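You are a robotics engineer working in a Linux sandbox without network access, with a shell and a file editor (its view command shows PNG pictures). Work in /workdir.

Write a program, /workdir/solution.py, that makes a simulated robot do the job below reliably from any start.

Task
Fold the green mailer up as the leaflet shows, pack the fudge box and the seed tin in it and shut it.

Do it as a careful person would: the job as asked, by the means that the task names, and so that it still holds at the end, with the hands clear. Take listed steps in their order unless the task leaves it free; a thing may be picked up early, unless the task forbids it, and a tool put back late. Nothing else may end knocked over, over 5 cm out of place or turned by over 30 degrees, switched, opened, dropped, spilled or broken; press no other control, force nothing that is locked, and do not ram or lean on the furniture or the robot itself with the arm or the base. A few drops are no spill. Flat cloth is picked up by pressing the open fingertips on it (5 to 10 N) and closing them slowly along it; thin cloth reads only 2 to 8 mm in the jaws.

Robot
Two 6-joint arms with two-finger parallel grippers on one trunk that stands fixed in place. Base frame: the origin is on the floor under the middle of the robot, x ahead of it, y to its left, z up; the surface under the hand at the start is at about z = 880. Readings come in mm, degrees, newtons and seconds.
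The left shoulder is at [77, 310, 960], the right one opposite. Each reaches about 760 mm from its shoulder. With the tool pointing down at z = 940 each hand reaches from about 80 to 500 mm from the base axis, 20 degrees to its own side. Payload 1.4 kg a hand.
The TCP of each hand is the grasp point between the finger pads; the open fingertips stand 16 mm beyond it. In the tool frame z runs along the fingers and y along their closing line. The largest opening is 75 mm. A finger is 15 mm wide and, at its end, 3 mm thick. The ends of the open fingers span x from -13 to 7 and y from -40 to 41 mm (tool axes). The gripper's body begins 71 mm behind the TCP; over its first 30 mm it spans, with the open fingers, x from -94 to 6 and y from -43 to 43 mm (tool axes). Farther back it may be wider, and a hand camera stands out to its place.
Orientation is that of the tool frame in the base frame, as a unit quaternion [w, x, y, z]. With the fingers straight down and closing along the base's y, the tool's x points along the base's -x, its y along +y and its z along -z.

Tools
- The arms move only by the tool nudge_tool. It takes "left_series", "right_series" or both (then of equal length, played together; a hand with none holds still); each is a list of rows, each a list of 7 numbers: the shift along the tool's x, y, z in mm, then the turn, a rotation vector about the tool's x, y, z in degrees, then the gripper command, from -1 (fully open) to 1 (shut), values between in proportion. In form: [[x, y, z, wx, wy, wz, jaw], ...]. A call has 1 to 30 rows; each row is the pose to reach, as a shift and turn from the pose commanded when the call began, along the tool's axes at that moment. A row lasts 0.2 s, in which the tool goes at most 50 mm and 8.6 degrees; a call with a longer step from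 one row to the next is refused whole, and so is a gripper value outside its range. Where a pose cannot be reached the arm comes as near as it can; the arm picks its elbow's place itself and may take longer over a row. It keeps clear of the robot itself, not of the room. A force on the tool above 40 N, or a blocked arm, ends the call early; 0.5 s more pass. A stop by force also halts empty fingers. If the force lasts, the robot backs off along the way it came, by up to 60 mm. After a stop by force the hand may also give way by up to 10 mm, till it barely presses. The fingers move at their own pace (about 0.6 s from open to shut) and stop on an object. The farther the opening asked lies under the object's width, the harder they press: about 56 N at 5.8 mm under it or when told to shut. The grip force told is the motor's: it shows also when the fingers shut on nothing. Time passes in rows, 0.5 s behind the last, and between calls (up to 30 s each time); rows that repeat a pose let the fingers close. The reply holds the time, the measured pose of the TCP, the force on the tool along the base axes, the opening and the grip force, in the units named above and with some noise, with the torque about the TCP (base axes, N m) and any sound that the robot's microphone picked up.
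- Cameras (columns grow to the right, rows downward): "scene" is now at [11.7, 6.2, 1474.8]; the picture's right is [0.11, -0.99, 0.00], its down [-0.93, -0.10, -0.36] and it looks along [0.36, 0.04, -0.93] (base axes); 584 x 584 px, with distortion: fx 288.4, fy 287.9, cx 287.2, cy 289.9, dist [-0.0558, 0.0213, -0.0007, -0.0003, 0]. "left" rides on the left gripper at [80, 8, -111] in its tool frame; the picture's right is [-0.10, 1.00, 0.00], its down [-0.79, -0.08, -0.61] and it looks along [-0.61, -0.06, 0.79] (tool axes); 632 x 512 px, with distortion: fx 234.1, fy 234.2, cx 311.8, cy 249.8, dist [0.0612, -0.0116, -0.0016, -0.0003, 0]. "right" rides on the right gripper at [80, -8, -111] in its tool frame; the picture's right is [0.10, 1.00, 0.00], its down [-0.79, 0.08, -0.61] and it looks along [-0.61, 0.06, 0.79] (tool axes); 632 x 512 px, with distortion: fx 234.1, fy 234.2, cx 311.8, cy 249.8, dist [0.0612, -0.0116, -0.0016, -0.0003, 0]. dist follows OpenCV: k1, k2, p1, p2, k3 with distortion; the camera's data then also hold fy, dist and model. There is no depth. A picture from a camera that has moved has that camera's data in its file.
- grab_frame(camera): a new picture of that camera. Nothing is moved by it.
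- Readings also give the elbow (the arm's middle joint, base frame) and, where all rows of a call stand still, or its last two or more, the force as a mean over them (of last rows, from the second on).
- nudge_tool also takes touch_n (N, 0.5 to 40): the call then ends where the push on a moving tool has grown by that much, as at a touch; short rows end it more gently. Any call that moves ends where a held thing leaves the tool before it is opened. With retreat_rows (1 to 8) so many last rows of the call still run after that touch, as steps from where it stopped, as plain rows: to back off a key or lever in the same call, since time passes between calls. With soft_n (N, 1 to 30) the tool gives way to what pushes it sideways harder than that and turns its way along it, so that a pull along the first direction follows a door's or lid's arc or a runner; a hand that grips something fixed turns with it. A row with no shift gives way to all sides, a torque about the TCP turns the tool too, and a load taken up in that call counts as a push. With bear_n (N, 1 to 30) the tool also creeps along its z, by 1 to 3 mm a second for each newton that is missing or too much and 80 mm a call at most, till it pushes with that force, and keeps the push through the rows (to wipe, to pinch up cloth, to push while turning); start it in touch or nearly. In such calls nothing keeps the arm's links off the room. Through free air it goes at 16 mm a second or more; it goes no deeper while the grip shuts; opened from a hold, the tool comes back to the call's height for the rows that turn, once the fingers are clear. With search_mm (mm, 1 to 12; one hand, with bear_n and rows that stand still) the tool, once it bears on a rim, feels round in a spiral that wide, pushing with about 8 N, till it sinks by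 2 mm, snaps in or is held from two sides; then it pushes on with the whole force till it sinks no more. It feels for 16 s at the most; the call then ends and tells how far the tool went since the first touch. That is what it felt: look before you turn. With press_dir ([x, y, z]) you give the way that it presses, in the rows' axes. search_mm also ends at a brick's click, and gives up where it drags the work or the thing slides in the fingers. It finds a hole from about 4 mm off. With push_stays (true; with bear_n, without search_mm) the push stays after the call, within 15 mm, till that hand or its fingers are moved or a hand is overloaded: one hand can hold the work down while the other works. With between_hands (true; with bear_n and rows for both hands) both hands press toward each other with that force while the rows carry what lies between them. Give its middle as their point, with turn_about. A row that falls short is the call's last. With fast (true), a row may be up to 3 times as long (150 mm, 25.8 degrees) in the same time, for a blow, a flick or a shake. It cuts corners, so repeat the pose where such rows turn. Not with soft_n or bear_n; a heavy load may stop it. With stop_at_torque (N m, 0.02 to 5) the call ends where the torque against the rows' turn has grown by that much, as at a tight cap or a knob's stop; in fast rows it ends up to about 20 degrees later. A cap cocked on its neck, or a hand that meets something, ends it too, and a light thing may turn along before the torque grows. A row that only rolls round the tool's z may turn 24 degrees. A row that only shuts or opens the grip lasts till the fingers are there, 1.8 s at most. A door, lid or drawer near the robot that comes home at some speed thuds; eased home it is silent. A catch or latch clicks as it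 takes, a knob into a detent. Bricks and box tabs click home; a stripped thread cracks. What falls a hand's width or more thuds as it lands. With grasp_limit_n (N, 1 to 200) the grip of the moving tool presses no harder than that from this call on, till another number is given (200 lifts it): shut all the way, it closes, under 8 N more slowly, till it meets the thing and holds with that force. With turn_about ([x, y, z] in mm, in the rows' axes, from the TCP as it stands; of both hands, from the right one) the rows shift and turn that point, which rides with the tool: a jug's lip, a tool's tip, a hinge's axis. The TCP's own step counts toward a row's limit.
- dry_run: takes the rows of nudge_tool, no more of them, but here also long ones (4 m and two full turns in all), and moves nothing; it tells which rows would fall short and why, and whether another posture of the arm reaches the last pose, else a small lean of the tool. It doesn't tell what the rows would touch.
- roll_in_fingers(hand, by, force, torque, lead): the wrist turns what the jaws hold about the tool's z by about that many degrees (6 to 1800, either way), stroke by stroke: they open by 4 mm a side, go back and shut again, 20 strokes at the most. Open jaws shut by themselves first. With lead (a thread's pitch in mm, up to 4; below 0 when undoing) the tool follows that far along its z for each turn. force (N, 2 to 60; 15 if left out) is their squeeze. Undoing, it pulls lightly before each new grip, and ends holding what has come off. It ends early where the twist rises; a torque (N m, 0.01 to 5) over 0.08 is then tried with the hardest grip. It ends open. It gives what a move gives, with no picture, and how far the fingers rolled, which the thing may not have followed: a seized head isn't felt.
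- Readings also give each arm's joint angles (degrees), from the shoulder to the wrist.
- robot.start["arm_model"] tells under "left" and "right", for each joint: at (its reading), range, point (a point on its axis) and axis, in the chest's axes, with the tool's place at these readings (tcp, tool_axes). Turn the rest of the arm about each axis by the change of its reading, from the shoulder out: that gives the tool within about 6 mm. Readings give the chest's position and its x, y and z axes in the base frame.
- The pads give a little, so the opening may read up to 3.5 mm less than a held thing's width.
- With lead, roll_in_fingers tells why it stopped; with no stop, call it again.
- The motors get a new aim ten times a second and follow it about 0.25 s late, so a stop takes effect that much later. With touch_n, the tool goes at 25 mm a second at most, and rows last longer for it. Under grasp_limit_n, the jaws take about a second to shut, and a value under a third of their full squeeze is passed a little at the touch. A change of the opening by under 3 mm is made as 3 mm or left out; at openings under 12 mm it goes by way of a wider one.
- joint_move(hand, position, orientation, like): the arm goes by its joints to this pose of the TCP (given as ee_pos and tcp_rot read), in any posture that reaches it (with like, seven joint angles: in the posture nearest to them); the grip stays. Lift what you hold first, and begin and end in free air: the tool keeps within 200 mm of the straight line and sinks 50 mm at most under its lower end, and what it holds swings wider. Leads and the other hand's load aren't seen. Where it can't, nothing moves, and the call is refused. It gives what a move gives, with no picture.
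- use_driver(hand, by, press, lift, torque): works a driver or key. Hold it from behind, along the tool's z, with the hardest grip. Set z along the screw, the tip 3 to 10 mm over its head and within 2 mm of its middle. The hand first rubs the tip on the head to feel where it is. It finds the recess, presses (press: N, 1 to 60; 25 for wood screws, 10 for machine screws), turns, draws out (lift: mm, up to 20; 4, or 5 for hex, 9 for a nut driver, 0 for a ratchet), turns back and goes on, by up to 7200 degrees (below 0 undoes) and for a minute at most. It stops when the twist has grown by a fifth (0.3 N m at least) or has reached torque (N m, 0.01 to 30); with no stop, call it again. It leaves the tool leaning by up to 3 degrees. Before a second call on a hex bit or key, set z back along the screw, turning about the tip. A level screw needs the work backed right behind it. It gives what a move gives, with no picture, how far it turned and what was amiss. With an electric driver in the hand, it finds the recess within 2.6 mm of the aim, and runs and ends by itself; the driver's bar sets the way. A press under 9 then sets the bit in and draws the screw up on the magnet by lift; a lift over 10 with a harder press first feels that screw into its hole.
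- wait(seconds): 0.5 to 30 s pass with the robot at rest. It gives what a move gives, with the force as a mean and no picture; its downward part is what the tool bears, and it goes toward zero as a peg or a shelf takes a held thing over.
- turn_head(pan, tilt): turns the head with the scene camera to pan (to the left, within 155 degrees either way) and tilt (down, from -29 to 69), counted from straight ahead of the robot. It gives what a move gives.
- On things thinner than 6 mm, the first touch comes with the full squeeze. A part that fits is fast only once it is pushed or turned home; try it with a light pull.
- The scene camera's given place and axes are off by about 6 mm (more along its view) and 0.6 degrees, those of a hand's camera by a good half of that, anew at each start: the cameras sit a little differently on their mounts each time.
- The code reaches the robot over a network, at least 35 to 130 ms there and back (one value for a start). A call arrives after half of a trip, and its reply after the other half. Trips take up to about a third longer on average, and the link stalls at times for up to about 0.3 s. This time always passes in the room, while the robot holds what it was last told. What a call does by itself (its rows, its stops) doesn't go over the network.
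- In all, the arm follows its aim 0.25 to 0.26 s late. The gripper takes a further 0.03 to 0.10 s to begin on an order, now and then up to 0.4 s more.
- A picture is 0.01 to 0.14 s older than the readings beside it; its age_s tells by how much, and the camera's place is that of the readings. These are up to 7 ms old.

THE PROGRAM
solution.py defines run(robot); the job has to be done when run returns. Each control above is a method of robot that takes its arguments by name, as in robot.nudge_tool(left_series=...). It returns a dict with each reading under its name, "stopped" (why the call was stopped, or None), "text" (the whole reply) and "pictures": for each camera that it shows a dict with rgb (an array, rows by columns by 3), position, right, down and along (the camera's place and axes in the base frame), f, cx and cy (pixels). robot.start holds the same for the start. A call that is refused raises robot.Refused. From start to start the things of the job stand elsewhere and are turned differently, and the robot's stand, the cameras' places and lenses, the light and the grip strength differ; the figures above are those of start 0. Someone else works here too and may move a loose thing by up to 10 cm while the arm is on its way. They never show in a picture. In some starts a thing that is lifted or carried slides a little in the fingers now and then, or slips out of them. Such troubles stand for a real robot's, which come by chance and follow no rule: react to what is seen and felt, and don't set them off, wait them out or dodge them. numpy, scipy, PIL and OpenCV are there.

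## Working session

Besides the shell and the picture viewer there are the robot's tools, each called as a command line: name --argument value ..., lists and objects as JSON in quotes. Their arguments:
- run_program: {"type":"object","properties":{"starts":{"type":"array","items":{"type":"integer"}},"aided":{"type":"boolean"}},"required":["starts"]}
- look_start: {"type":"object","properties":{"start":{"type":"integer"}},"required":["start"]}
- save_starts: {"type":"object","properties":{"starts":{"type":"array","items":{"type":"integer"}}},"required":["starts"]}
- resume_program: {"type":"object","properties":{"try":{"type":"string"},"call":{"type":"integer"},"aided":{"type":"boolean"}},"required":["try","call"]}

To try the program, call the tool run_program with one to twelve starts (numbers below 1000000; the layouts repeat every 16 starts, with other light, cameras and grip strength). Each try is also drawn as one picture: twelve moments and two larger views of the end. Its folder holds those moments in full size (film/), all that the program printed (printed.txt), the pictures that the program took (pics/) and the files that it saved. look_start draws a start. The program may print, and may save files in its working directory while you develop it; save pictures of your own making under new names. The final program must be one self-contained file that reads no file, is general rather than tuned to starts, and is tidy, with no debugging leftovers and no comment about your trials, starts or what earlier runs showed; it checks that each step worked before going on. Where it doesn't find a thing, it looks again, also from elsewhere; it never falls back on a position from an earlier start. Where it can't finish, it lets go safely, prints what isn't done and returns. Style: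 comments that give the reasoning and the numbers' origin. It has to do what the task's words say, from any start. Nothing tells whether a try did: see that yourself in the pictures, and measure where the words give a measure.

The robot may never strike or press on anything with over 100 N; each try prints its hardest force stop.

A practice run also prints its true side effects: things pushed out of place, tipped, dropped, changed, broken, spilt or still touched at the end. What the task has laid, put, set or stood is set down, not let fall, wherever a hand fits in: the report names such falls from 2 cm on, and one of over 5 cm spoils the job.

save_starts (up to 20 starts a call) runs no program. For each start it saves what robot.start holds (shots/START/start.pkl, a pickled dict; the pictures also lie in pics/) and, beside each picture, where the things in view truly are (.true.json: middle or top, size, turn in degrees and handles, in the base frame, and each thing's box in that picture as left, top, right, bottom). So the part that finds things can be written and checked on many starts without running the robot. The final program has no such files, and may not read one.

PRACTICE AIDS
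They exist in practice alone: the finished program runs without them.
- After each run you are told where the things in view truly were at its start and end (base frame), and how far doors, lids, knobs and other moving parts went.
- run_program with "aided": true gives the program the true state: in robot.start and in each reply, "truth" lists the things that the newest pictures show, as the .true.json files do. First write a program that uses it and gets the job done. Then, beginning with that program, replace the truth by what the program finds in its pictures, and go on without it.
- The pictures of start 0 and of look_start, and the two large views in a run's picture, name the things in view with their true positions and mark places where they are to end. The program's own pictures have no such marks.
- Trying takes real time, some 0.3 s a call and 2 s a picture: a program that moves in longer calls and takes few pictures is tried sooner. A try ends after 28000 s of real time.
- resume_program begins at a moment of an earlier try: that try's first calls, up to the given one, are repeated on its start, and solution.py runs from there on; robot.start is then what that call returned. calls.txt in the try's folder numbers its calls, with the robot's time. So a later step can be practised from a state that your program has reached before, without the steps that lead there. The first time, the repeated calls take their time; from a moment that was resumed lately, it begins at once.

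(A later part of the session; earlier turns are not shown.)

View /workdir/runs/098_start9/pics/000_scene.png

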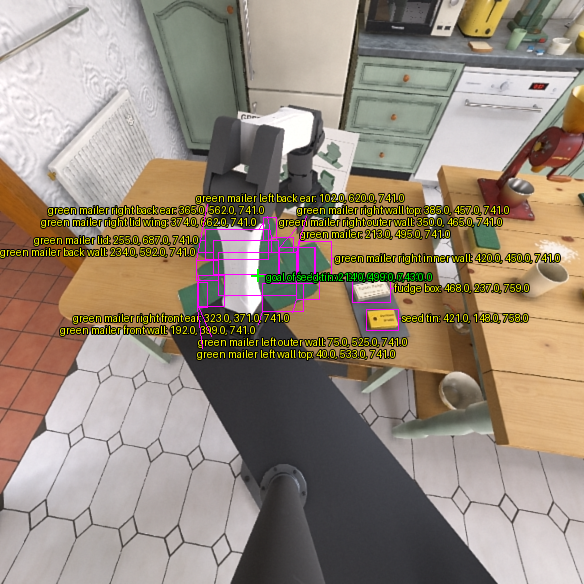

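```bash
cd /workdir; cat src/a_geometry.py src/b_arm.py src/c_mailer.py
```

```text
"""Fold the green roll-end mailer, pack the fudge box and the seed tin in it, and shut it.

The order is the leaflet's: front and back wall up, the four ears in, each side rolled over its
ears until the tabs click, the goods in, wings and tuck flap in, lid down.

The flat blank, whose shape is known, first serves to calibrate the arms and cameras. From then
on its outline is fitted in the pictures before every step (where does it lie?) and after it (did
the fold take?). Creases keep only about 55 % of a bend, so most are folded well past their goal.

Units are mm, degrees and N. A pose is a 4 x 4 matrix. The box frame has its origin on the table
under the middle of the base, u to the right, v toward the lid and z up.
"""
import re
from contextlib import suppress
from itertools import product
from typing import NamedTuple

import cv2
import numpy as np
from scipy.ndimage import binary_opening, gaussian_filter, map_coordinates
from scipy.optimize import least_squares
from scipy.spatial import cKDTree
from scipy.spatial.transform import Rotation


class Trouble(Exception):
    """A step cannot be done, or did not work although it was repeated."""


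# ---------------------------------------------------------------------------------- geometry

U, V, Z = np.eye(3)


def sind(angle):
    return np.sin(np.radians(angle))


def cosd(angle):
    return np.cos(np.radians(angle))


def pose(rotation, position):
    T = np.eye(4)
    T[:3, :3], T[:3, 3] = rotation, position
    return T


def shift(vector):
    return pose(np.eye(3), vector)


def turn(axis, angle):
    """Rotation matrix about a unit axis."""
    x, y, z = axis
    K = np.array([[0, -z, y], [z, 0, -x], [-y, x, 0]])
    return np.eye(3) + sind(angle) * K + (1 - cosd(angle)) * K @ K


def about(point, axis, angle):
    """The motion that turns about the line through a point."""
    R = turn(axis, angle)
    return pose(R, point - R @ point)


def inv(T):
    return pose(T[:3, :3].T, -T[:3, :3].T @ T[:3, 3])


def apply(T, points):
    return np.asarray(points, float) @ T[:3, :3].T + T[:3, 3]


def to_six(T):
    """A pose as shift and rotation vector, the form of a row of nudge_tool."""
    return np.concatenate([T[:3, 3], Rotation.from_matrix(T[:3, :3]).as_rotvec(degrees=True)])


def from_six(six):
    return pose(Rotation.from_rotvec(six[3:], degrees=True).as_matrix(), six[:3])


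def apart(A, B):
    """Distance and angle between two poses."""
    return np.linalg.norm(to_six(inv(A) @ B).reshape(2, 3), axis=1)


def between(A, B, share):
    return A @ from_six(share * to_six(inv(A) @ B))


def level(x, y, z, yaw):
    return pose(turn(Z, yaw), [x, y, z])


def yaw_of(T):
    return np.degrees(np.arctan2(T[1, 0], T[0, 0]))


def leaning(inward, backward, azimuth):
    """Axes of the right tool in the box frame. The fingers point down, tilted toward the box's
    middle and toward the lid. The camera rides inward (azimuth 0), in front (-90) or outward."""
    across = np.cross(-Z, [-sind(inward) / cosd(inward), sind(backward) / cosd(backward), -1])
    slope = np.linalg.norm(across)
    tilt = turn(across / (slope + 1e-12), np.degrees(np.arctan(slope)))
    return tilt @ turn(Z, -azimuth) @ turn(V, 180)


def to_block(points, low, high):
    """Distance of points from a block that is square to the axes."""
    return np.linalg.norm(np.maximum(np.maximum(low - points, points - high), 0), axis=-1)


# -------------------------------------------------------------------------------------- arms

TIP = 16  # the fingertips stand this far beyond the TCP
OPEN = 75


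class Aim(NamedTuple):
    """Where a hand is truly to be, its opening and the force that it is to exert."""
    pose: np.ndarray
    gap: float
    force: np.ndarray = np.zeros(3)

    def moved(self, motion):
        return self._replace(pose=motion @ self.pose)

    def withdrawn(self, back, up=0):
        """Drawn back along the fingers and lifted, pressing on nothing."""
        return Aim(shift(up * Z) @ self.pose @ shift(-back * Z), self.gap)

    def opened(self, gap):
        return self._replace(gap=gap)

    def pressing(self, force):
        return self._replace(force=np.asarray(force, float))


class Arm:
    """Kinematics of one arm, and the difference between where it is read and where it is."""

    # Joints of the left arm at the angles HOME, and their ranges, from the robot's arm model.
    HOME = np.array([0, 0, 90, 0, 90, 0])
    POINTS = np.array([[60, 300, 919.1], [80, 300, 960], [80, 300, 1224],
                       [325, 300, 1284], [399, 300, 1284], [434.3, 300, 1284]])
    AXES = np.array([[0, 0, -1], [0, 1, 0], [0, 1, 0], [0, 1, 0], [0, 0, 1], [-1, 0, 0]])
    LOW = np.array([-148, -88, 2, -88, 2, -118])
    HIGH = np.array([173, 118, 175, 88, 178, 118])
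    # N m per radian, from how far the hand stays behind its command under a known push.
    STIFFNESS = np.array([330, 330, 190, 20, 13, 10])
    # Sag that the motors do not see, in degrees per metre of the hand's lever. This and the tilt
    # of the mount in placed() belong to the arm's build and were measured with its camera.
    SAG = np.array([0, 1.14, 0.65, 4.5, 6.46, 0])
    # Usual size of what calibrate() finds: offsets of the six joints, a shift of the whole arm,
    # and the shift and turn of the camera on its mount.
    SPREAD = np.array([.6, .4, .5, 2.5, 1.3, 1.9, 2.5, 1.5, 1, 2, 2, 3.2, .25, .25, .2])

    def __init__(self, name, start):
        self.name = name
        self.side = 1 if name == 'left' else -1
        self.errors = np.zeros(15)
        self.command = self.read(start)
        self.mount = inv(self.command) @ camera_pose(start['pictures'][name])
        self.aim = Aim(self.true_pose(self.command), OPEN)
        self.adrift = True  # command is a reading, which is some mm off what the robot holds

    def read(self, reply):
        w, x, y, z = reply[self.name + '_tcp_rot']
        return pose(Rotation.from_quat([x, y, z, w]).as_matrix(), reply[self.name + '_ee_pos'])

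    def chain(self, angles):
        """Tool poses, joint points and joint axes for rows of joint angles."""
        angles = np.atleast_2d(angles) - self.HOME
        T = np.tile(np.eye(4), (len(angles), 1, 1))
        points, axes = [], []
        for point, axis, q in zip(self.POINTS * [1, self.side, 1],
                                  self.AXES * [self.side, 1, self.side], angles.T):
            points.append(T[:, :3, :3] @ point + T[:, :3, 3])
            axes.append(T[:, :3, :3] @ axis)
            joint = np.tile(np.eye(4), (len(angles), 1, 1))
            joint[:, :3, :3] = Rotation.from_rotvec(np.outer(q, axis), degrees=True).as_matrix()
            joint[:, :3, 3] = point - joint[:, :3, :3] @ point
            T = T @ joint
        tool = pose(turn(V, 90), [565.3, 300 * self.side, 1240])
        return T @ tool, np.stack(points, 1), np.stack(axes, 1)

    def solve(self, T):
        """Joint angles for a tool pose, and the degrees left to the nearest limit (< 0: none)."""
        x, z = T[:3, 0], T[:3, 2]
        wrist = T[:3, 3] - 44 * x - 166.3 * z - [60, 300 * self.side, 960]
        heading = np.arctan2(wrist[1], wrist[0])
        ahead = np.array([np.cos(heading), np.sin(heading), 0])
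        across = np.array([-ahead[1], ahead[0], 0])
        # Joints 2 to 4 are parallel: a two-link arm in the upright plane through the wrist.
        pitch = np.arctan2(-z[2], z @ ahead)
        out = np.hypot(wrist[0], wrist[1]) - 20 - 74 * np.cos(pitch)
        up = wrist[2] + 74 * np.sin(pitch)
        upper, fore, reach = 264, np.hypot(245, 60), np.hypot(out, up)
        bend = np.arccos(np.clip((reach**2 - upper**2 - fore**2) / (2 * upper * fore), -1, 1))
        q2 = np.arctan2(out, up) - np.arctan2(fore * np.sin(bend), upper + fore * np.cos(bend))
        q3 = bend + np.arctan2(60, 245)
        q4 = (pitch - q2 - q3 + 1.5 * np.pi) % (2 * np.pi) - np.pi
        q5 = np.pi / 2 + self.side * np.arcsin(np.clip(z @ across, -1, 1))
        x0 = -ahead * np.sin(pitch) - Z * np.cos(pitch)
        roll = np.arctan2(-T[:3, 1] @ x0, x @ x0)
        q = np.degrees([-self.side * heading, q2, q3, q4, q5, -self.side * roll])
        return q, min((q - self.LOW).min(), (self.HIGH - q).min(), (upper + fore - reach) / 1.5)

    def torques(self, q, point, force):
        """Joint torques (N m) of a force at a point that is given in the tool frame."""
        (T,), (points,), (axes,) = self.chain(q)
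        return np.cross(axes, apply(T, point) - points) @ force / 1000

    def offsets(self, q):
        return self.errors[:6] + self.SAG * self.torques(q, [-44, 0, -110], -Z)

    def placed(self):
        """Where the arm as a whole truly stands. The joint offsets are made up for at one
        posture, hand down in front of the shoulder, so the tool is read rightly there."""
        posture = np.array([0, 20, 80, 80, 90, 0])
        read, true = self.chain([posture, posture + self.errors[:6]])[0][:, :3, 3]
        return shift(self.errors[6:9] + [-0.5, 0, 2.8] + read - true) @ about(read, V, -1.13)

    def true_pose(self, read):
        q = self.solve(read)[0]
        return self.placed() @ self.chain(q + self.offsets(q))[0][0]

    def true_camera(self, read_camera):
        tool = self.true_pose(read_camera @ inv(self.mount))
        return tool @ self.mount @ from_six(self.errors[9:])

    def angles_for(self, aim):
        """The joint angles to command, and the degrees left to a limit. The joints are soft, so
        a force is had by aiming past the spot."""
        q, margin = self.solve(inv(self.placed()) @ aim.pose)
        q += np.degrees(self.torques(q, TIP * Z, aim.force) / self.STIFFNESS) - self.offsets(q)
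        return q, min(margin, (q - self.LOW).min(), (self.HIGH - q).min())

    def command_for(self, aim):
        q, margin = self.angles_for(aim)
        if margin < -1:
            raise Trouble(f'the {self.name} hand cannot reach')
        return self.chain(q)[0][0]

    def balls(self, angles, gap, load=()):
        """Centres (for each row of angles) and radii of balls that cover hand and forearm."""
        fingers = [(x, side * (gap / 2 + half), z, half + 5) for side in (-1, 1)
                   for x, z, half in ((-1, 10, 2), (-4, -6, 4), (-9, -24, 8), (-16, -46, 12))]
        rack = [(x, y, -84, 19) for x in (-79, -56, -32, -9) for y in (-29, 0, 29)]
        rest = [(-44, 0, -115, 33), (-44, 0, -145, 33), (10, 0, -135, 12), (45, 0, -135, 14),
                (87, 8 * self.side, -121, 24), (96, 8 * self.side, -101, 16)]
        hand = np.array(fingers + rack + rest + list(load), float)
        T, joints, _ = self.chain(angles)
        on_hand = hand[:, :3] @ T[:, :3, :3].transpose(0, 2, 1) + T[:, None, :3, 3]
        on_arm = [joints[:, 4]] + [joints[:, 3] + t * (joints[:, 2] - joints[:, 3])
                                   for t in (0, .2, .4, .6, .8)]
        return (np.concatenate([on_hand, np.stack(on_arm, 1)], 1),
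                np.concatenate([hand[:, 3], [40, 45, 38, 38, 38, 38]]))


def self_clearance(centres, radii, other):
    """Room of each ball beyond the 38 mm that the robot keeps from its own shoulder plate and
    from the balls of its other arm."""
    to_plate = to_block(centres, np.array([-81, -420, 873]), np.array([145, 420, 893]))
    to_other = np.linalg.norm(centres[..., None, :] - other[0], axis=-1) - other[1]
    return np.minimum(to_plate, to_other.min(-1)) - radii - 38


# ------------------------------------------------------------------------------------ mailer

CARD = 2.9  # thickness


class Panel:
    """One stiff piece of the blank: the crease that joins it to its parent, and its outline."""

    def __init__(self, parent, hinge, axis, outline):
        self.parent, self.hinge, self.axis = parent, np.array([*hinge, CARD / 2]), axis
        corners = np.array(outline, np.float32)
        if cv2.contourArea(corners, oriented=True) < 0:
            corners = corners[::-1].copy()
        rim, along = [], []
        for a, b in zip(corners, np.roll(corners, -1, axis=0)):
            length = np.linalg.norm(b - a)
            count = int(length / 6) + 1
            rim += [a + (b - a) * (k + 0.5) / count for k in range(count)]
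            along += [(b - a) / length] * count
        (u0, v0), (u1, v1) = corners.min(0), corners.max(0)
        grid = [p for p in product(np.arange(u0 + 4, u1, 9), np.arange(v0 + 4, v1, 9))
                if cv2.pointPolygonTest(corners, (float(p[0]), float(p[1])), False) > 0]
        self.corners, self.rim, self.cloud = (
            np.insert(np.array(p, float), 2, CARD / 2, axis=1) for p in (corners, rim, rim + grid))
        self.along = np.insert(np.array(along, float), 2, 0, axis=1)


def die_cut():
    """The panels as they lie flat, measured in hand-camera pictures. Parents come first."""
    def whole(half):
        return half + [(-u, v) for u, v in half[::-1]]

    notch = [(4, -120.8), (9, -124.8), (11, -131)]
    panels = {
        # While the back wall is bent but little, the lid outweighs the base and tips it up.
        'base': Panel(None, (0, 66.5), -U, whole([(108.4, -66.5), (108.4, 66.5)])),
        'front': Panel('base', (0, -66.5), -U, whole(notch + [(105, -131), (105, -66.5)])),
        'back': Panel('base', (0, 66.5), U, whole([(105, 66.5), (105, 131.5)])),
        'lid': Panel('back', (0, 131.5), U, whole([(97.3, 131.5), (97.3, 261.5)])),
        'flap': Panel('lid', (0, 261.5), U,
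                      whole([(91.7, 261.5), (91.7, 301), (86, 315), (71, 322)]))}
    for side, sign in (('left', -1), ('right', 1)):
        for name, parent, outline in (
                ('front ear', 'front',
                 [(105, -129.3), (143, -126.3), (167, -112.7), (167, -69.7), (105, -69.7)]),
                ('back ear', 'back',
                 [(105, 69.7), (167, 69.7), (167, 113), (143, 126.7), (105, 129.6)]),
                ('outer wall', 'base',
                 [(108.4, -67.6), (173.4, -67.6), (173.4, 67.6), (108.4, 67.6)]),
                ('wall top', side + ' outer wall',
                 [(173.4, -63.3), (180, -63.3), (180, 63.3), (173.4, 63.3)]),
                ('inner wall', side + ' wall top',
                 [(180, -63), (243.2, -60.4), (243.2, 60.4), (180, 63)]),
                ('wing', 'lid', [(97.3, 135.3), (112, 139.7), (125.2, 149.7), (136, 162.5),
                                 (152.5, 189.5), (152.5, 236.7), (97.3, 255.6)])):
            panels[f'{side} {name}'] = Panel(parent, (sign * outline[0][0], 0), -sign * V,
                                             [(sign * u, v) for u, v in outline])
    return panels


PANELS = die_cut()
SIDE = ('outer wall', 'wall top', 'inner wall')


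def folded(name, folds):
    """The motion that takes a panel from the flat blank to where these fold angles put it."""
    if name is None:
        return np.eye(4)
    panel = PANELS[name]
    return folded(panel.parent, folds) @ about(panel.hinge, panel.axis, folds.get(name, 0))


class Box(NamedTuple):
    """The mailer's pose on the table and the angle of each crease (0: flat)."""
    pose: np.ndarray
    folds: dict

    def frames(self):
        frames = {None: self.pose}
        for name, panel in PANELS.items():
            frames[name] = frames[panel.parent] @ about(panel.hinge, panel.axis,
                                                        self.folds.get(name, 0))
        return [frames[name] for name in PANELS]

    def cloud(self):
        return np.vstack([apply(F, p.cloud) for F, p in zip(self.frames(), PANELS.values())])

    def bent(self, folds):
        return Box(self.pose, {**self.folds, **folds})

    def slid(self, du, dv, angle):
        return Box(self.pose @ level(du, dv, 0, angle), self.folds)

    def aim(self, arm, tip, axes, gap=0, force=(0, 0, 0)):
        """An aim from the point between the fingertips, the tool's axes and a force in the box
        frame. They are written for the right hand and mirrored for the left one."""
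        mirror = np.array([-arm.side, 1, 1])
        axes = mirror[:, None] * axes * [1, -arm.side, 1]
        return Aim(self.pose @ pose(axes, mirror * tip - TIP * axes[:, 2]), gap,
                   self.pose[:3, :3] @ (mirror * force))
```

```bash
cd /workdir; cat src/e_motion.py; sed -n 1,330p src/f_job.py
```

```text
# ------------------------------------------------------------------------------------ motion

def plan_route(arm, first, last, room):
    """Rows of joint angles from first to last that keep the hand's balls 28 mm from everything,
    or less near the two ends. room gives each ball's clearance for rows of angles."""
    lever = np.array([7, 7, 6, 5, 3.5, 2.5])  # mm that a degree of each joint moves the hand
    at_first, at_last = room(np.array([first, last]))

    def trace(via, step):
        corners = np.vstack([first, via, last])
        way = np.cumsum(np.r_[0, np.linalg.norm(np.diff(corners, axis=0) * lever, axis=1) + 1e-6])
        along = np.linspace(0, way[-1], int(way[-1] / step) + 3)
        return np.column_stack([np.interp(along, way, q) for q in corners.T]), along

    def judge(via):
        angles, along = trace(via, 22)
        gain = 0.2 * along[:, None]
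        wanted = np.minimum(28, np.minimum(at_first + gain, at_last + gain[::-1]))
        short = np.maximum(wanted - room(angles), 0).max(1)
        return along[-1] + 2 * (short**2).sum(), short.max(), via

    # Three corners are shaken at random: now as detours of the tool, now as small changes.
    rng = np.random.default_rng(0)
    ends = arm.chain([first, last])[0]
    cost, short, via = judge(first + np.outer([.2, .5, .8], last - first))
    for k in range(1200):
        if short < 4 and (k == 0 or k > 330):
            break
        if k % 400 < 120:
            shares = np.sort(rng.choice([0, .25, .5, .75, 1], 3))
            detours = rng.uniform([-130, -60, 0], [40, 60, 150]) * rng.random((3, 1))
            trial = [arm.solve(shift(d) @ between(*ends, s))[0] for s, d in zip(shares, detours)]
        else:
            corners = np.vstack([first, via, last])
            straighter = ((corners[:-2] + corners[2:]) / 2 - via) * rng.random(6)
            shake = rng.normal(size=6) * rng.choice([12, 35, 90]) / lever
            trial = via + (shake if k % 2 else straighter) * rng.choice([0, .5, 1], size=(3, 1))
        cost, short, via = min((cost, short, via), judge(np.clip(trial, arm.LOW + 4, arm.HIGH - 4)),
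                               key=lambda verdict: verdict[0])
    if short > 18:
        raise Trouble(f'there is no free way for the {arm.name} hand')
    return trace(via, 4)[0]


class Body:
    """The robot: moves its two arms round the mailer and takes its pictures."""

    def __init__(self, robot):
        self.robot, self.reply = robot, robot.start
        self.left, self.right = self.arms = [Arm(name, robot.start) for name in ('left', 'right')]
        self.tints = find_tints(robot.start['pictures'])
        self.scene_error = np.eye(4)
        self.clicks = 0
        # Until it is found, only the height counts: that of an ordinary table.
        self.box = Box(level(400, 150, 740, -90), {})

    def other(self, arm):
        return self.right if arm is self.left else self.left

    def width(self, arm):
        return self.reply[arm.name + '_width']

    def upward_force(self, arm):
        return self.reply[arm.name + '_force'][2]

    def lag(self, arm):
        """How far the fingertips stand off their aim; in free air the height is good to 1 mm."""
        return apply(arm.true_pose(arm.read(self.reply)), TIP * Z) - apply(arm.aim.pose, TIP * Z)

    def picture(self, camera):
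        return View(self.robot.grab_frame(camera=camera)['pictures'][camera], self.tints[camera])

    def view(self, arm=None):
        """A picture of an arm's camera or of the scene camera, from where that truly is."""
        view = self.picture(arm.name if arm else 'scene')
        view.pose = arm.true_camera(view.pose) if arm else view.pose @ self.scene_error
        return view

    def ease(self, stance):
        """The least room that the aims of a stance (by arm) leave: degrees to a joint's limit, or
        mm to the robot itself, or from the table to all of the hand behind the fingers."""
        rooms, balls = [], {arm: (np.zeros((1, 3)), 0) for arm in self.arms}
        for arm, aim in stance.items():
            angles, margin = arm.angles_for(aim)
            (centres,), radii = arm.balls(angles, aim.gap)
            balls[arm] = centres, radii
            rooms += [margin - 5 if margin > 0 else -99,
                      (centres[:, 2] - radii)[8:].min() - self.box.pose[2, 3]]
        return min(rooms + [self_clearance(*balls[arm], balls[self.other(arm)]).min()
                            for arm in stance])

    def clear_of_mailer(self, arm, aim):
        (centres,), radii = arm.balls(arm.angles_for(aim)[0], aim.gap)
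        return (cKDTree(self.box.cloud()).query(centres)[0] - radii).min() > 6

    def choose(self, options, stances, least=-5, ample=10):
        """The first option whose stances leave ample room, or else the one that leaves most. The
        room may be a little below 0, because the balls are about 5 mm bigger than the hand."""
        best, most = None, least
        for option in options:
            room = np.inf
            for stance in stances(option):
                room = min(room, self.ease(stance))
                if room <= most:
                    break
            else:
                best, most = option, room
                if most > ample:
                    break
        if best is None:
            raise Trouble('it is out of reach')
        return best

    def play(self, rows, **options):
        """Send rows of aims (by arm); the shorter series holds its last aim."""
        count = max(map(len, rows.values()))
        rows = {arm: aims + aims[-1:] * (count - len(aims)) for arm, aims in rows.items()}
        commands = {arm: [arm.command_for(aim) for aim in aims] for arm, aims in rows.items()}
        for first in range(0, count, 30):
            part = range(first, min(first + 30, count))
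            self.reply = self.robot.nudge_tool(**options, **{
                arm.name + '_series': [[*to_six(inv(arm.command) @ commands[arm][k]).tolist(),
                                        float(1 - 2 * rows[arm][k].gap / OPEN)] for k in part]
                for arm in rows})
            for arm in rows:
                arm.aim, arm.command = rows[arm][part[-1]], commands[arm][part[-1]]
            self.clicks += self.reply['text'].count('click')
            if self.reply['stopped'] or 'out of reach' in self.reply['text']:
                # The robot now counts rows from where the hands have got to, the idle one too.
                aims = {arm: [arm.aim] for arm in self.arms}
                for arm in self.arms if self.reply['stopped'] else rows:
                    arm.command, arm.adrift = arm.read(self.reply), True
                    arm.aim = Aim(arm.true_pose(arm.command), arm.aim.gap)
                # Jaws that slide along a panel look to the robot as if they had lost it.
                slid = re.search(r'row (\d+) .*held thing left', self.reply['text'])
                if not slid:
                    raise Trouble(self.reply['stopped'] or 'a hand fell short of its aim')
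                aims.update({arm: rows[arm][first + int(slid[1]) - 1:] for arm in rows})
                return self.move(aims, **options)

    def move(self, ways, step=20, swing=7, hold=0, **options):
        """Take each arm straight through its aims, by at most step mm and swing degrees in a row
        (0.2 s), and stay for hold rows. An aim's opening is asked for all the way to it."""
        rows = {arm: [] for arm in ways}
        for arm, aims in ways.items():
            for last, aim in zip([arm.aim] + aims, aims):
                span = apart(arm.command_for(last), arm.command_for(aim))
                count = int((span / [step, swing]).max()) + 1
                rows[arm] += [Aim(between(last.pose, aim.pose, share), aim.gap,
                                  last.force + share * (aim.force - last.force))
                              for share in np.arange(1, count + 1) / count]
        count = max(map(len, rows.values())) + hold
        self.play({arm: aims + aims[-1:] * (count - len(aims)) for arm, aims in rows.items()},
                  **options)

    def travel(self, arm, goal, load=()):
        """Take a hand through free air to a goal. load: balls that cover what it carries."""
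        cloud = cKDTree(self.box.cloud()[::3])
        other = self.other(arm)
        (others,), other_radii = other.balls(other.solve(other.aim.pose)[0], other.aim.gap)
        gap = max(self.width(arm), goal.gap)

        def room(angles):
            centres, radii = arm.balls(angles, gap, load)
            # Besides the mailer: the goods on the table (30 mm high), and the room to the right
            # of the table and behind the work, where the counter and the leaflet stand.
            to_things = np.min([cloud.query(centres, distance_upper_bound=90)[0],
                                centres[..., 2] - self.box.pose[2, 3] - 30,
                                to_block(centres, [-999, -999, 0], [999, -470, 960]),
                                to_block(centres, [680, -999, 0], [999, 999, 1000])], axis=0)
            to_self = self_clearance(centres, radii, (others[::2], other_radii[::2]))
            return np.minimum(to_things - radii, to_self + 13)

        arm.command_for(goal)  # raises if it is out of reach
        poses = arm.chain(plan_route(arm, arm.solve(arm.aim.pose)[0], arm.solve(goal.pose)[0],
                                     room))[0]
        # Fast rows of up to 70 mm and 17 degrees, with a soft start and end.
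        way = np.cumsum([0] + [(apart(*pair) / [70, 17]).max() for pair in zip(poses, poses[1:])])
        time = np.linspace(0, 1, int(way[-1] * 1.25) + 3)[1:-1]
        stations = way[-1] * (0.55 * time + 0.45 * (1 - np.cos(np.pi * time)) / 2)
        # The jaws do not close before they are clear of whatever they have let go.
        rows = [Aim(poses[k], goal.gap if way[k] > 1.5 else max(goal.gap, arm.aim.gap))
                for k in np.searchsorted(way, stations)]
        self.play({arm: rows + [goal] * 2}, fast=True)
        if arm.adrift or np.linalg.norm(self.lag(arm)) > 15:
            # Only this call takes a pose outright, so it brings the two commands together again.
            x, y, z, w = Rotation.from_matrix(arm.command[:3, :3]).as_quat().tolist()
            self.reply = self.robot.joint_move(
                hand=arm.name, position=arm.command[:3, 3].tolist(), orientation=[w, x, y, z],
                like=self.reply[arm.name + '_joint angles'])
            arm.adrift = False

    def release(self, arm, gap=38):
        """Stop pressing, open the jaws and draw the hand back along its fingers."""
        # Folded card that the jaws have squeezed springs apart as they open.
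        gap = max(gap, arm.aim.gap or self.width(arm) + 24)
        loose = Aim(arm.aim.pose, min(gap, OPEN))
        back, up = self.choose([(60, 5), (45, 25), (20, 50), (0, 5)],
                               lambda way: [{arm: loose.withdrawn(*way)}])
        self.move({arm: [loose] * 3 + [loose.withdrawn(back, up)]}, step=25, grasp_limit_n=200)


# --------------------------------------------------------------------------------------- job

class Packer(Body):
    """The job. Every step begins and ends with both hands free."""

    def __init__(self, robot):
        super().__init__(robot)
        # The folds as last seen, and as they spring back to if the action in hand fails. self.box
        # has them as they should be by now.
        self.seen, self.sprung = {}, {}
        self.table = None
        self.goods = {}  # where each was seen last
        self.clicked = set()  # the arms on whose side the tabs were heard to go home

    # ----------------------------------------------------------------------- looking and checking

    def aim(self, *arguments, **options):
        return self.box.aim(*arguments, **options)

    def fold(self, name):
        return self.box.folds.get(name, 0)

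    def expect(self, folds):
        self.box = self.box.bent(folds)

    def look(self):
        views = [self.view()] + [self.view(arm) for arm in self.arms]
        guesses = [self.box.folds, self.seen, {**self.box.folds, **self.sprung}]
        if 12 < self.fold('back') < 45:  # then the lid about balances the rest and may tip it up
            guesses.append({**self.box.folds, 'base': self.fold('back')})
        guesses = [folds for k, folds in enumerate(guesses) if folds not in guesses[:k]]
        self.box = track(views, self.box, guesses)
        self.seen = self.box.folds

    def approach(self, stand_offs):
        """Travel to aims near the mailer (by arm, as functions, since the mailer may be moved
        meanwhile) and look, until the hands stand where they should."""
        for _ in range(3):
            for arm, aim in stand_offs.items():
                self.travel(arm, aim())
            self.look()
            if all(apart(arm.aim.pose, aim().pose)[0] < 15 for arm, aim in stand_offs.items()):
                return
        raise Trouble('the mailer does not lie still')

    def park(self, arm):
        """Out of the scene camera's way, beside the table's middle."""
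        spot = [300, 480, 970] if arm is self.left else [270, -380, 980]
        self.travel(arm, Aim(pose(turn(V, 180), spot), OPEN))

    def watch(self, arm):
        """Point the hand at the mailer from its side, where the camera sees walls and lid edge-on.
        Of the postures that do so, the nearest one is best."""
        site = Box(level(*self.box.pose[:3, 3], -90), {})
        postures = [leaning(*lean, azimuth) for lean in ((58, 0), (58, 30), (45, 30))
                    for azimuth in (0, -40, 190)]
        aims = [site.aim(arm, (0, 30, 50) - 235 * axes[:, 2], axes, OPEN) for axes in postures]
        roll = arm.solve(arm.aim.pose)[0][5]
        aims.sort(key=lambda aim: abs(arm.solve(aim.pose)[0][5] - roll) // 60)
        self.travel(arm, self.choose(aims, lambda aim: [{arm: aim}]))

    def stand_back(self):
        for arm in self.arms:
            self.watch(arm)
        self.look()
        self.sprung = {}

    def step(self, what, action, done):
        """Do an action, stand back and look, and repeat it if it has not worked."""
        for _ in range(7):
            if done():
                return
            try:
                action()
            except (Trouble, self.robot.Refused) as trouble:
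                print(f'{what}: {trouble}')
                # Both stop pushing first, or the one would shove the mailer once the other is off.
                self.move({arm: [arm.aim.withdrawn(0)] for arm in self.arms})
                for arm in self.arms:
                    self.release(arm)
            self.stand_back()
        if not done():
            raise Trouble('it did not work in seven goes')

    # ------------------------------------------------------------------------------- getting ready

    def find_blank(self):
        """The flat blank by the scene camera as it is read. If need be, the head is turned and
        the left arm, which may hide it, is swung back."""
        for pan in (None, 10, 50, -30):
            if pan is not None:
                self.travel(self.left, Aim(level(-60, 500, 1000, 120) @ about(0 * Z, V, 180), OPEN))
                self.robot.turn_head(pan=pan, tilt=65)
            view = self.picture('scene')
            score, rough = search_box(view, self.box, 400, np.arange(-180, 180, 5), cell=8)
            if score > 0.5:  # an even green patch would score 0.3
                return view, search_box(view, rough, 20, np.arange(-4, 5), cell=3)[1]
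        raise Trouble('the mailer is not to be seen')

    def viewpoints(self, arm, seed):
        """Five postures like those of the work, as unlike each other as can be, from which the
        hand's camera sees a good part of the blank past the fingers."""
        rng = np.random.default_rng(seed)
        site, cloud = Box(level(*self.box.pose[:3, 3], -90), {}), self.box.cloud()
        aims = []
        for _ in range(400):
            aim = site.aim(arm, rng.uniform([-40, -90, 75], [200, 90, 150]),
                           leaning(*rng.uniform([0, -15, -200], [60, 40, 20])), OPEN)
            x, y, z = apply(inv(aim.pose @ arm.mount), cloud).T
            visible = (np.abs(x) < 1.25 * z) & (y > -z) & (y < 0.4 * np.abs(x) - 0.1 * z)
            if visible.mean() > 0.45 and self.ease({arm: aim}) > 20:
                aims.append(aim)
        if len(aims) < 5:
            raise Trouble(f'the mailer lies out of reach of the {arm.name} hand')
        angles = np.array([arm.solve(aim.pose)[0] for aim in aims])
        angles /= angles.std(0)
        chosen = [np.linalg.norm(angles - angles.mean(0), axis=1).argmin()]
        while len(chosen) < 5:
            chosen.append(np.linalg.norm(angles[:, None] - angles[chosen], axis=2).min(1).argmax())
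        return [aims[k] for k in sorted(chosen, key=lambda k: angles[k, 5])]

    def get_ready(self):
        """Calibrate arms and cameras on the flat blank, which must lie still meanwhile."""
        for arm in self.arms:
            self.park(arm)
        _, blank = self.find_blank()
        for go in range(4):
            self.box, shots = blank, {arm: [] for arm in self.arms}
            for arm, aims in [(arm, self.viewpoints(arm, go)) for arm in self.arms]:
                for aim in aims:
                    self.travel(arm, aim)
                    shots[arm].append(self.picture(arm.name))
                self.park(arm)
            scene, blank = self.find_blank()
            if (apart(blank.pose, self.box.pose) < [6, 2.5]).all():
                self.box = calibrate(shots, blank)
                if self.box:
                    break
        else:
            self.box = blank
            raise Trouble('the hand cameras get no good look at the mailer')
        for arm in self.arms:
            arm.aim = Aim(arm.true_pose(arm.command), OPEN)
        read = scene.pose
        fit_box([scene], self.box, (0, 0, 0), {}, (6, 0.6), (14, 10, 6, 4, 3, 3))
        self.scene_error = inv(read) @ scene.pose
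        self.table = Table(scene, self.box)
        # Later the raised lid may hide them from the scene camera.
        self.goods = {name: self.spot(scene, name, MIDDLE, 380) for name in GOODS}

    # ---------------------------------------------------------------------------- moving the mailer

    def pinch(self, arm, grip):
        """Close the open jaws on card; empty they would read 0, on one layer they read 2."""
        self.move({arm: [grip.opened(arm.aim.gap), grip.opened(0)]}, step=25, hold=2)
        if self.width(arm) < 0.8:
            raise Trouble(f'the {arm.name} hand has missed the card')

    def feel_table(self, arm, aim):
        """How far below an aim the fingertip meets the table. It is felt for in small steps,
        because along its fingers the arm is stiff (up to 8 N per mm)."""
        felt = []
        for drop in range(-4, 17, 2):
            self.move({arm: [aim.moved(shift(-drop * Z))]})
            felt.append(np.array([self.lag(arm)[2], self.upward_force(arm)]))
            lag, force = felt[-1] - np.min(felt, axis=0)
            if lag > 1.8 or force > 6:
                return drop - max(lag, 2)
        raise Trouble(f'the {arm.name} hand does not meet the table')

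    def free_way(self, x, y, yaw=-90):
        """Poses through which the mailer can be slid, without meeting anything or leaving the
        table, to as near x, y as can be, with the lid pointing away from the robot."""
        start = self.box.pose
        cloud = Box(np.eye(4), self.box.folds).cloud()
        cloud = cloud[cloud[:, 2] < 50]  # the rest passes over the goods
        handle = shift([75, -68, 0])  # where it is held

        def room(at):
            return self.table.room(apply(at, cloud))

        def passable(way):
            return all(room(between(A @ handle, B @ handle, share) @ inv(handle)) >= needed
                       for A, B in zip([start] + way, way) for share in np.arange(0.1, 1.05, 0.1))

        needed = min(room(start) - 2, 4)
        changes = np.array([*product(range(-50, 51, 10), range(-40, 141, 10), range(-20, 21, 5))])
        # A mm toward or away from the robot, or a degree, costs more reach than a mm sideways.
        for dx, dy, angle in sorted(changes, key=lambda d: np.linalg.norm(d * [2.5, 1, 12])):
            # Farther to the left, the left hand reaches the lid better if that points left too.
            site = level(x + dx, y + dy, start[2, 3], yaw + angle + dy / 8)
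            sideways_first = pose(site[:3, :3], [start[0, 3], *site[1:3, 3]])
            for way in ([site], [sideways_first, site]):
                if room(site) > 9 and passable(way):
                    return way
        raise Trouble('there is no room on the table')

    def push_blank(self):
        """Nearer than x = 220 the shoulder plate keeps the hands from the blank's front edge. So
        push the side that is farther out by its edge, till that half of the front is clear."""
        def shortfall(arm):
            return 226 - apply(self.box.pose, (-85 * arm.side, -131, 0))[0]

        def at_edge(posture, travel, drop=0, force=0):
            return self.aim(arm, (205, travel - 68, 2 - drop), leaning(*posture), 0, force * V)

        arm = min(self.arms, key=shortfall)
        for _ in range(4):
            if shortfall(arm) < 7:
                return
            # At these leans the wrist stands over the fingertip, which slides without jamming.
            how = self.choose([(14, 0, 180), (-14, 0, 0), (0, -14, 90)],
                              lambda how: [{arm: at_edge(how, -9, -45)}])
            self.approach({arm: lambda: at_edge(how, -9, -45)})
            drop = self.feel_table(arm, at_edge(how, -9))
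            self.move({arm: [at_edge(how, -9, drop - 3), at_edge(how, -9, drop - 1.2)]}, hold=1)
            # The blank turns as it goes, so the front moves only 0.6 times as far as the finger.
            travel = min(shortfall(arm) / 0.6, 45)
            self.move({arm: [at_edge(how, travel, drop - 1.2, 1.5)]}, step=8, hold=1)
            self.move({arm: [at_edge(how, travel - 12, -5), at_edge(how, travel - 12, -45)]})
            self.look()

    def hold_front(self, arms, way=()):
        """Pinch the front wall with the first of the arms that can, slide the mailer through the
        poses of a way and hold it down. Returns the aim of that grip."""
        def grip(box, arm, u, lean, azimuth):
            # An ear that is folded in takes up the corner.
            point = (min(u, 62) if self.ears_in(arm) else u, -68, 30)
            return box.aim(arm, apply(folded('base', box.folds), point), leaning(lean, 3, azimuth))

        boxes = [Box(at, {}) for at in way]
        how = self.choose(product(arms, (75, 35), (28, 40, 15), (180, 0)),
                          lambda how: [{how[0]: grip(box, *how)} for box in [self.box] + boxes])
        arm = how[0]
        self.approach({arm: lambda: grip(self.box, *how).withdrawn(66).opened(40)})
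        self.pinch(arm, grip(self.box, *how))
        self.expect({'base': 0})
        if way:
            self.box = Box(way[-1], self.box.folds)
            self.move({arm: [grip(box, *how).moved(shift(2 * Z)) for box in boxes]},
                      step=16, swing=5)
        self.move({arm: [grip(self.box, *how).pressing(-6 * Z)]})
        return grip(self.box, *how)

    def slide(self, x, y, near_enough=(35, 10)):
        """Bring the mailer to a workplace, unless it lies near enough (mm, degrees) already."""
        way = self.free_way(x, y)
        if (apart(self.box.pose, way[-1]) > near_enough).any():
            self.hold_front(self.arms[::-1], way)
            # Opened less, a finger would rub on the wall as that springs back, and lift it.
            self.release(min(self.arms, key=self.width), 56)
            self.expect({'base': self.seen.get('base', 0)})

    def slide_tray(self, left_by=0, near_enough=(30, 7)):
        """Bring the tray left_by mm from its place midway between the arms. With the lid in the
        way of a grip, it is slid between the open fingers of both hands."""
        def at_wall(box, arm, posture, off=0, force=0):
            # The fingers stand on their lower corners, 5 mm from the middle of their tips.
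            return box.aim(arm, (113 + off, 0, 42), leaning(*posture), OPEN, -force * U)

        way = self.free_way(372, 40 + left_by, left_by / 8 - 90)
        if (apart(self.box.pose, way[-1]) < near_enough).all():
            return
        boxes = [Box(at, self.box.folds) for at in way]
        how = {arm: self.choose(product((35, 25, 50), (0, -20), (180, 0)), lambda posture: [
            {arm: at_wall(box, arm, posture)} for box in [self.box] + boxes]) for arm in self.arms}
        self.approach({arm: lambda arm=arm: at_wall(self.box, arm, how[arm], 25).withdrawn(25)
                       for arm in self.arms})
        self.move({arm: [at_wall(self.box, arm, how[arm], *push) for push in ((12, 0), (0, 6))]
                   for arm in self.arms}, step=10)
        self.box = boxes[-1]
        for box in boxes:
            self.move({arm: [at_wall(box, arm, how[arm], 0, 6)] for arm in self.arms},
                      step=12, swing=4, hold=1)
        self.move({arm: [at_wall(self.box, arm, how[arm], off) for off in (0, 25)]
                   for arm in self.arms}, step=12)
        self.stand_back()

    def tilted(self, arm, grip, roll, pitch):
        """A grip turned so that it rolls the mailer over the base's edge on this hand's side.
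        The weight hangs behind a grip on the front wall; pitch bends that wall to bear it."""
        motion = (about([-108 * arm.side, 0, 0], V, -roll * arm.side)
                  @ about([0, -66.5, 1.5], U, pitch))
        return grip.moved(shift(Z) @ self.box.pose @ motion @ inv(self.box.pose))

    def push(self, arm, name, folds, point, axes, force=0):
        """The aim of shut fingers behind a point of a panel, with the creases at these angles."""
        frame = folded(name, {**self.box.folds, **folds})
        return self.aim(arm, apply(frame, (*point, CARD / 2 - 7)), axes, 0, force * frame[:3, 2])

    # ---------------------------------------------------------------------------- front and back

    def on_one_finger(self, arm, point, side, gap, posture, pitch, force):
        """The aim that stands the near (side 1) or far (-1) finger on a point."""
        lean, azimuth, yaw = posture
        jaws = turn(Z, yaw) @ turn(U, pitch)
        # The finger is 15 mm wide, so it stands on a corner when it leans.
        return self.aim(arm, point + side * gap / 2 * jaws[:, 1] + 7 * sind(lean) * Z,
                        jaws @ leaning(lean, 0, azimuth), gap, force)

    def raise_front(self):
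        """No finger gets under flat card, but a pad pressed against the cut edge lifts it by
        friction. That is too weak for the front crease, 65 mm away, and enough for the back one,
        198 mm away. So the other hand holds the back wall down while all before it is lifted. The
        bend that stays keeps the edge in the air, and the finger takes it again, lower down. Now
        the holding hand steps over onto the base, and the front wall can be pushed over."""
        def on_arc(how, angle, force=10, off=0, drop=0, hinge=-66.5):
            arm, u, posture, pitch, _ = how
            # From 40 degrees on, the edge slides up the pad and the tip gets behind the wall.
            radius = np.interp(angle, [40, 80], [131 + hinge, 53])
            point = np.array([u, hinge - radius * cosd(angle) - off, radius * sind(angle) - drop])
            toward = np.array([0, sind(max(angle, 90)), cosd(max(angle, 90))])
            # Yawed by 3 degrees, the finger meets the edge with its lowest corner. The jaws close
            # to keep off the other hand, but not so far that the wall could jam between them.
            return self.on_one_finger(
                arm, point, 1, np.interp(angle, [33, 68], [OPEN, 29]), (*posture, 3),
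                np.interp(angle, [50, 150], [pitch, 25]), force * toward)

        def hold(how, pitch, gap=46, against=0):
            # Nearly in line with the push, or that would spin the blank round the holding finger.
            arm, u, *_, (lean, yaw) = how
            point = [40 - u, 86, CARD - 1.5] - gap * (pitch > 0) * turn(Z, yaw) @ V
            return self.on_one_finger(self.other(arm), point, np.sign(pitch), gap, (lean, 180, yaw),
                                      pitch, (0, -against, -22))

        def stances(how):
            pairs = [((36,), 8), ((68, 7), 3), ((155,), 3), ((0, 0, 8, 3), -12, 0, 2),
                     ((33, 10, 0, 0, 66.5), -5, 0)]
            return [{how[0]: on_arc(how, *at), self.other(how[0]): hold(how, *held)}
                    for at, *held in pairs]
```

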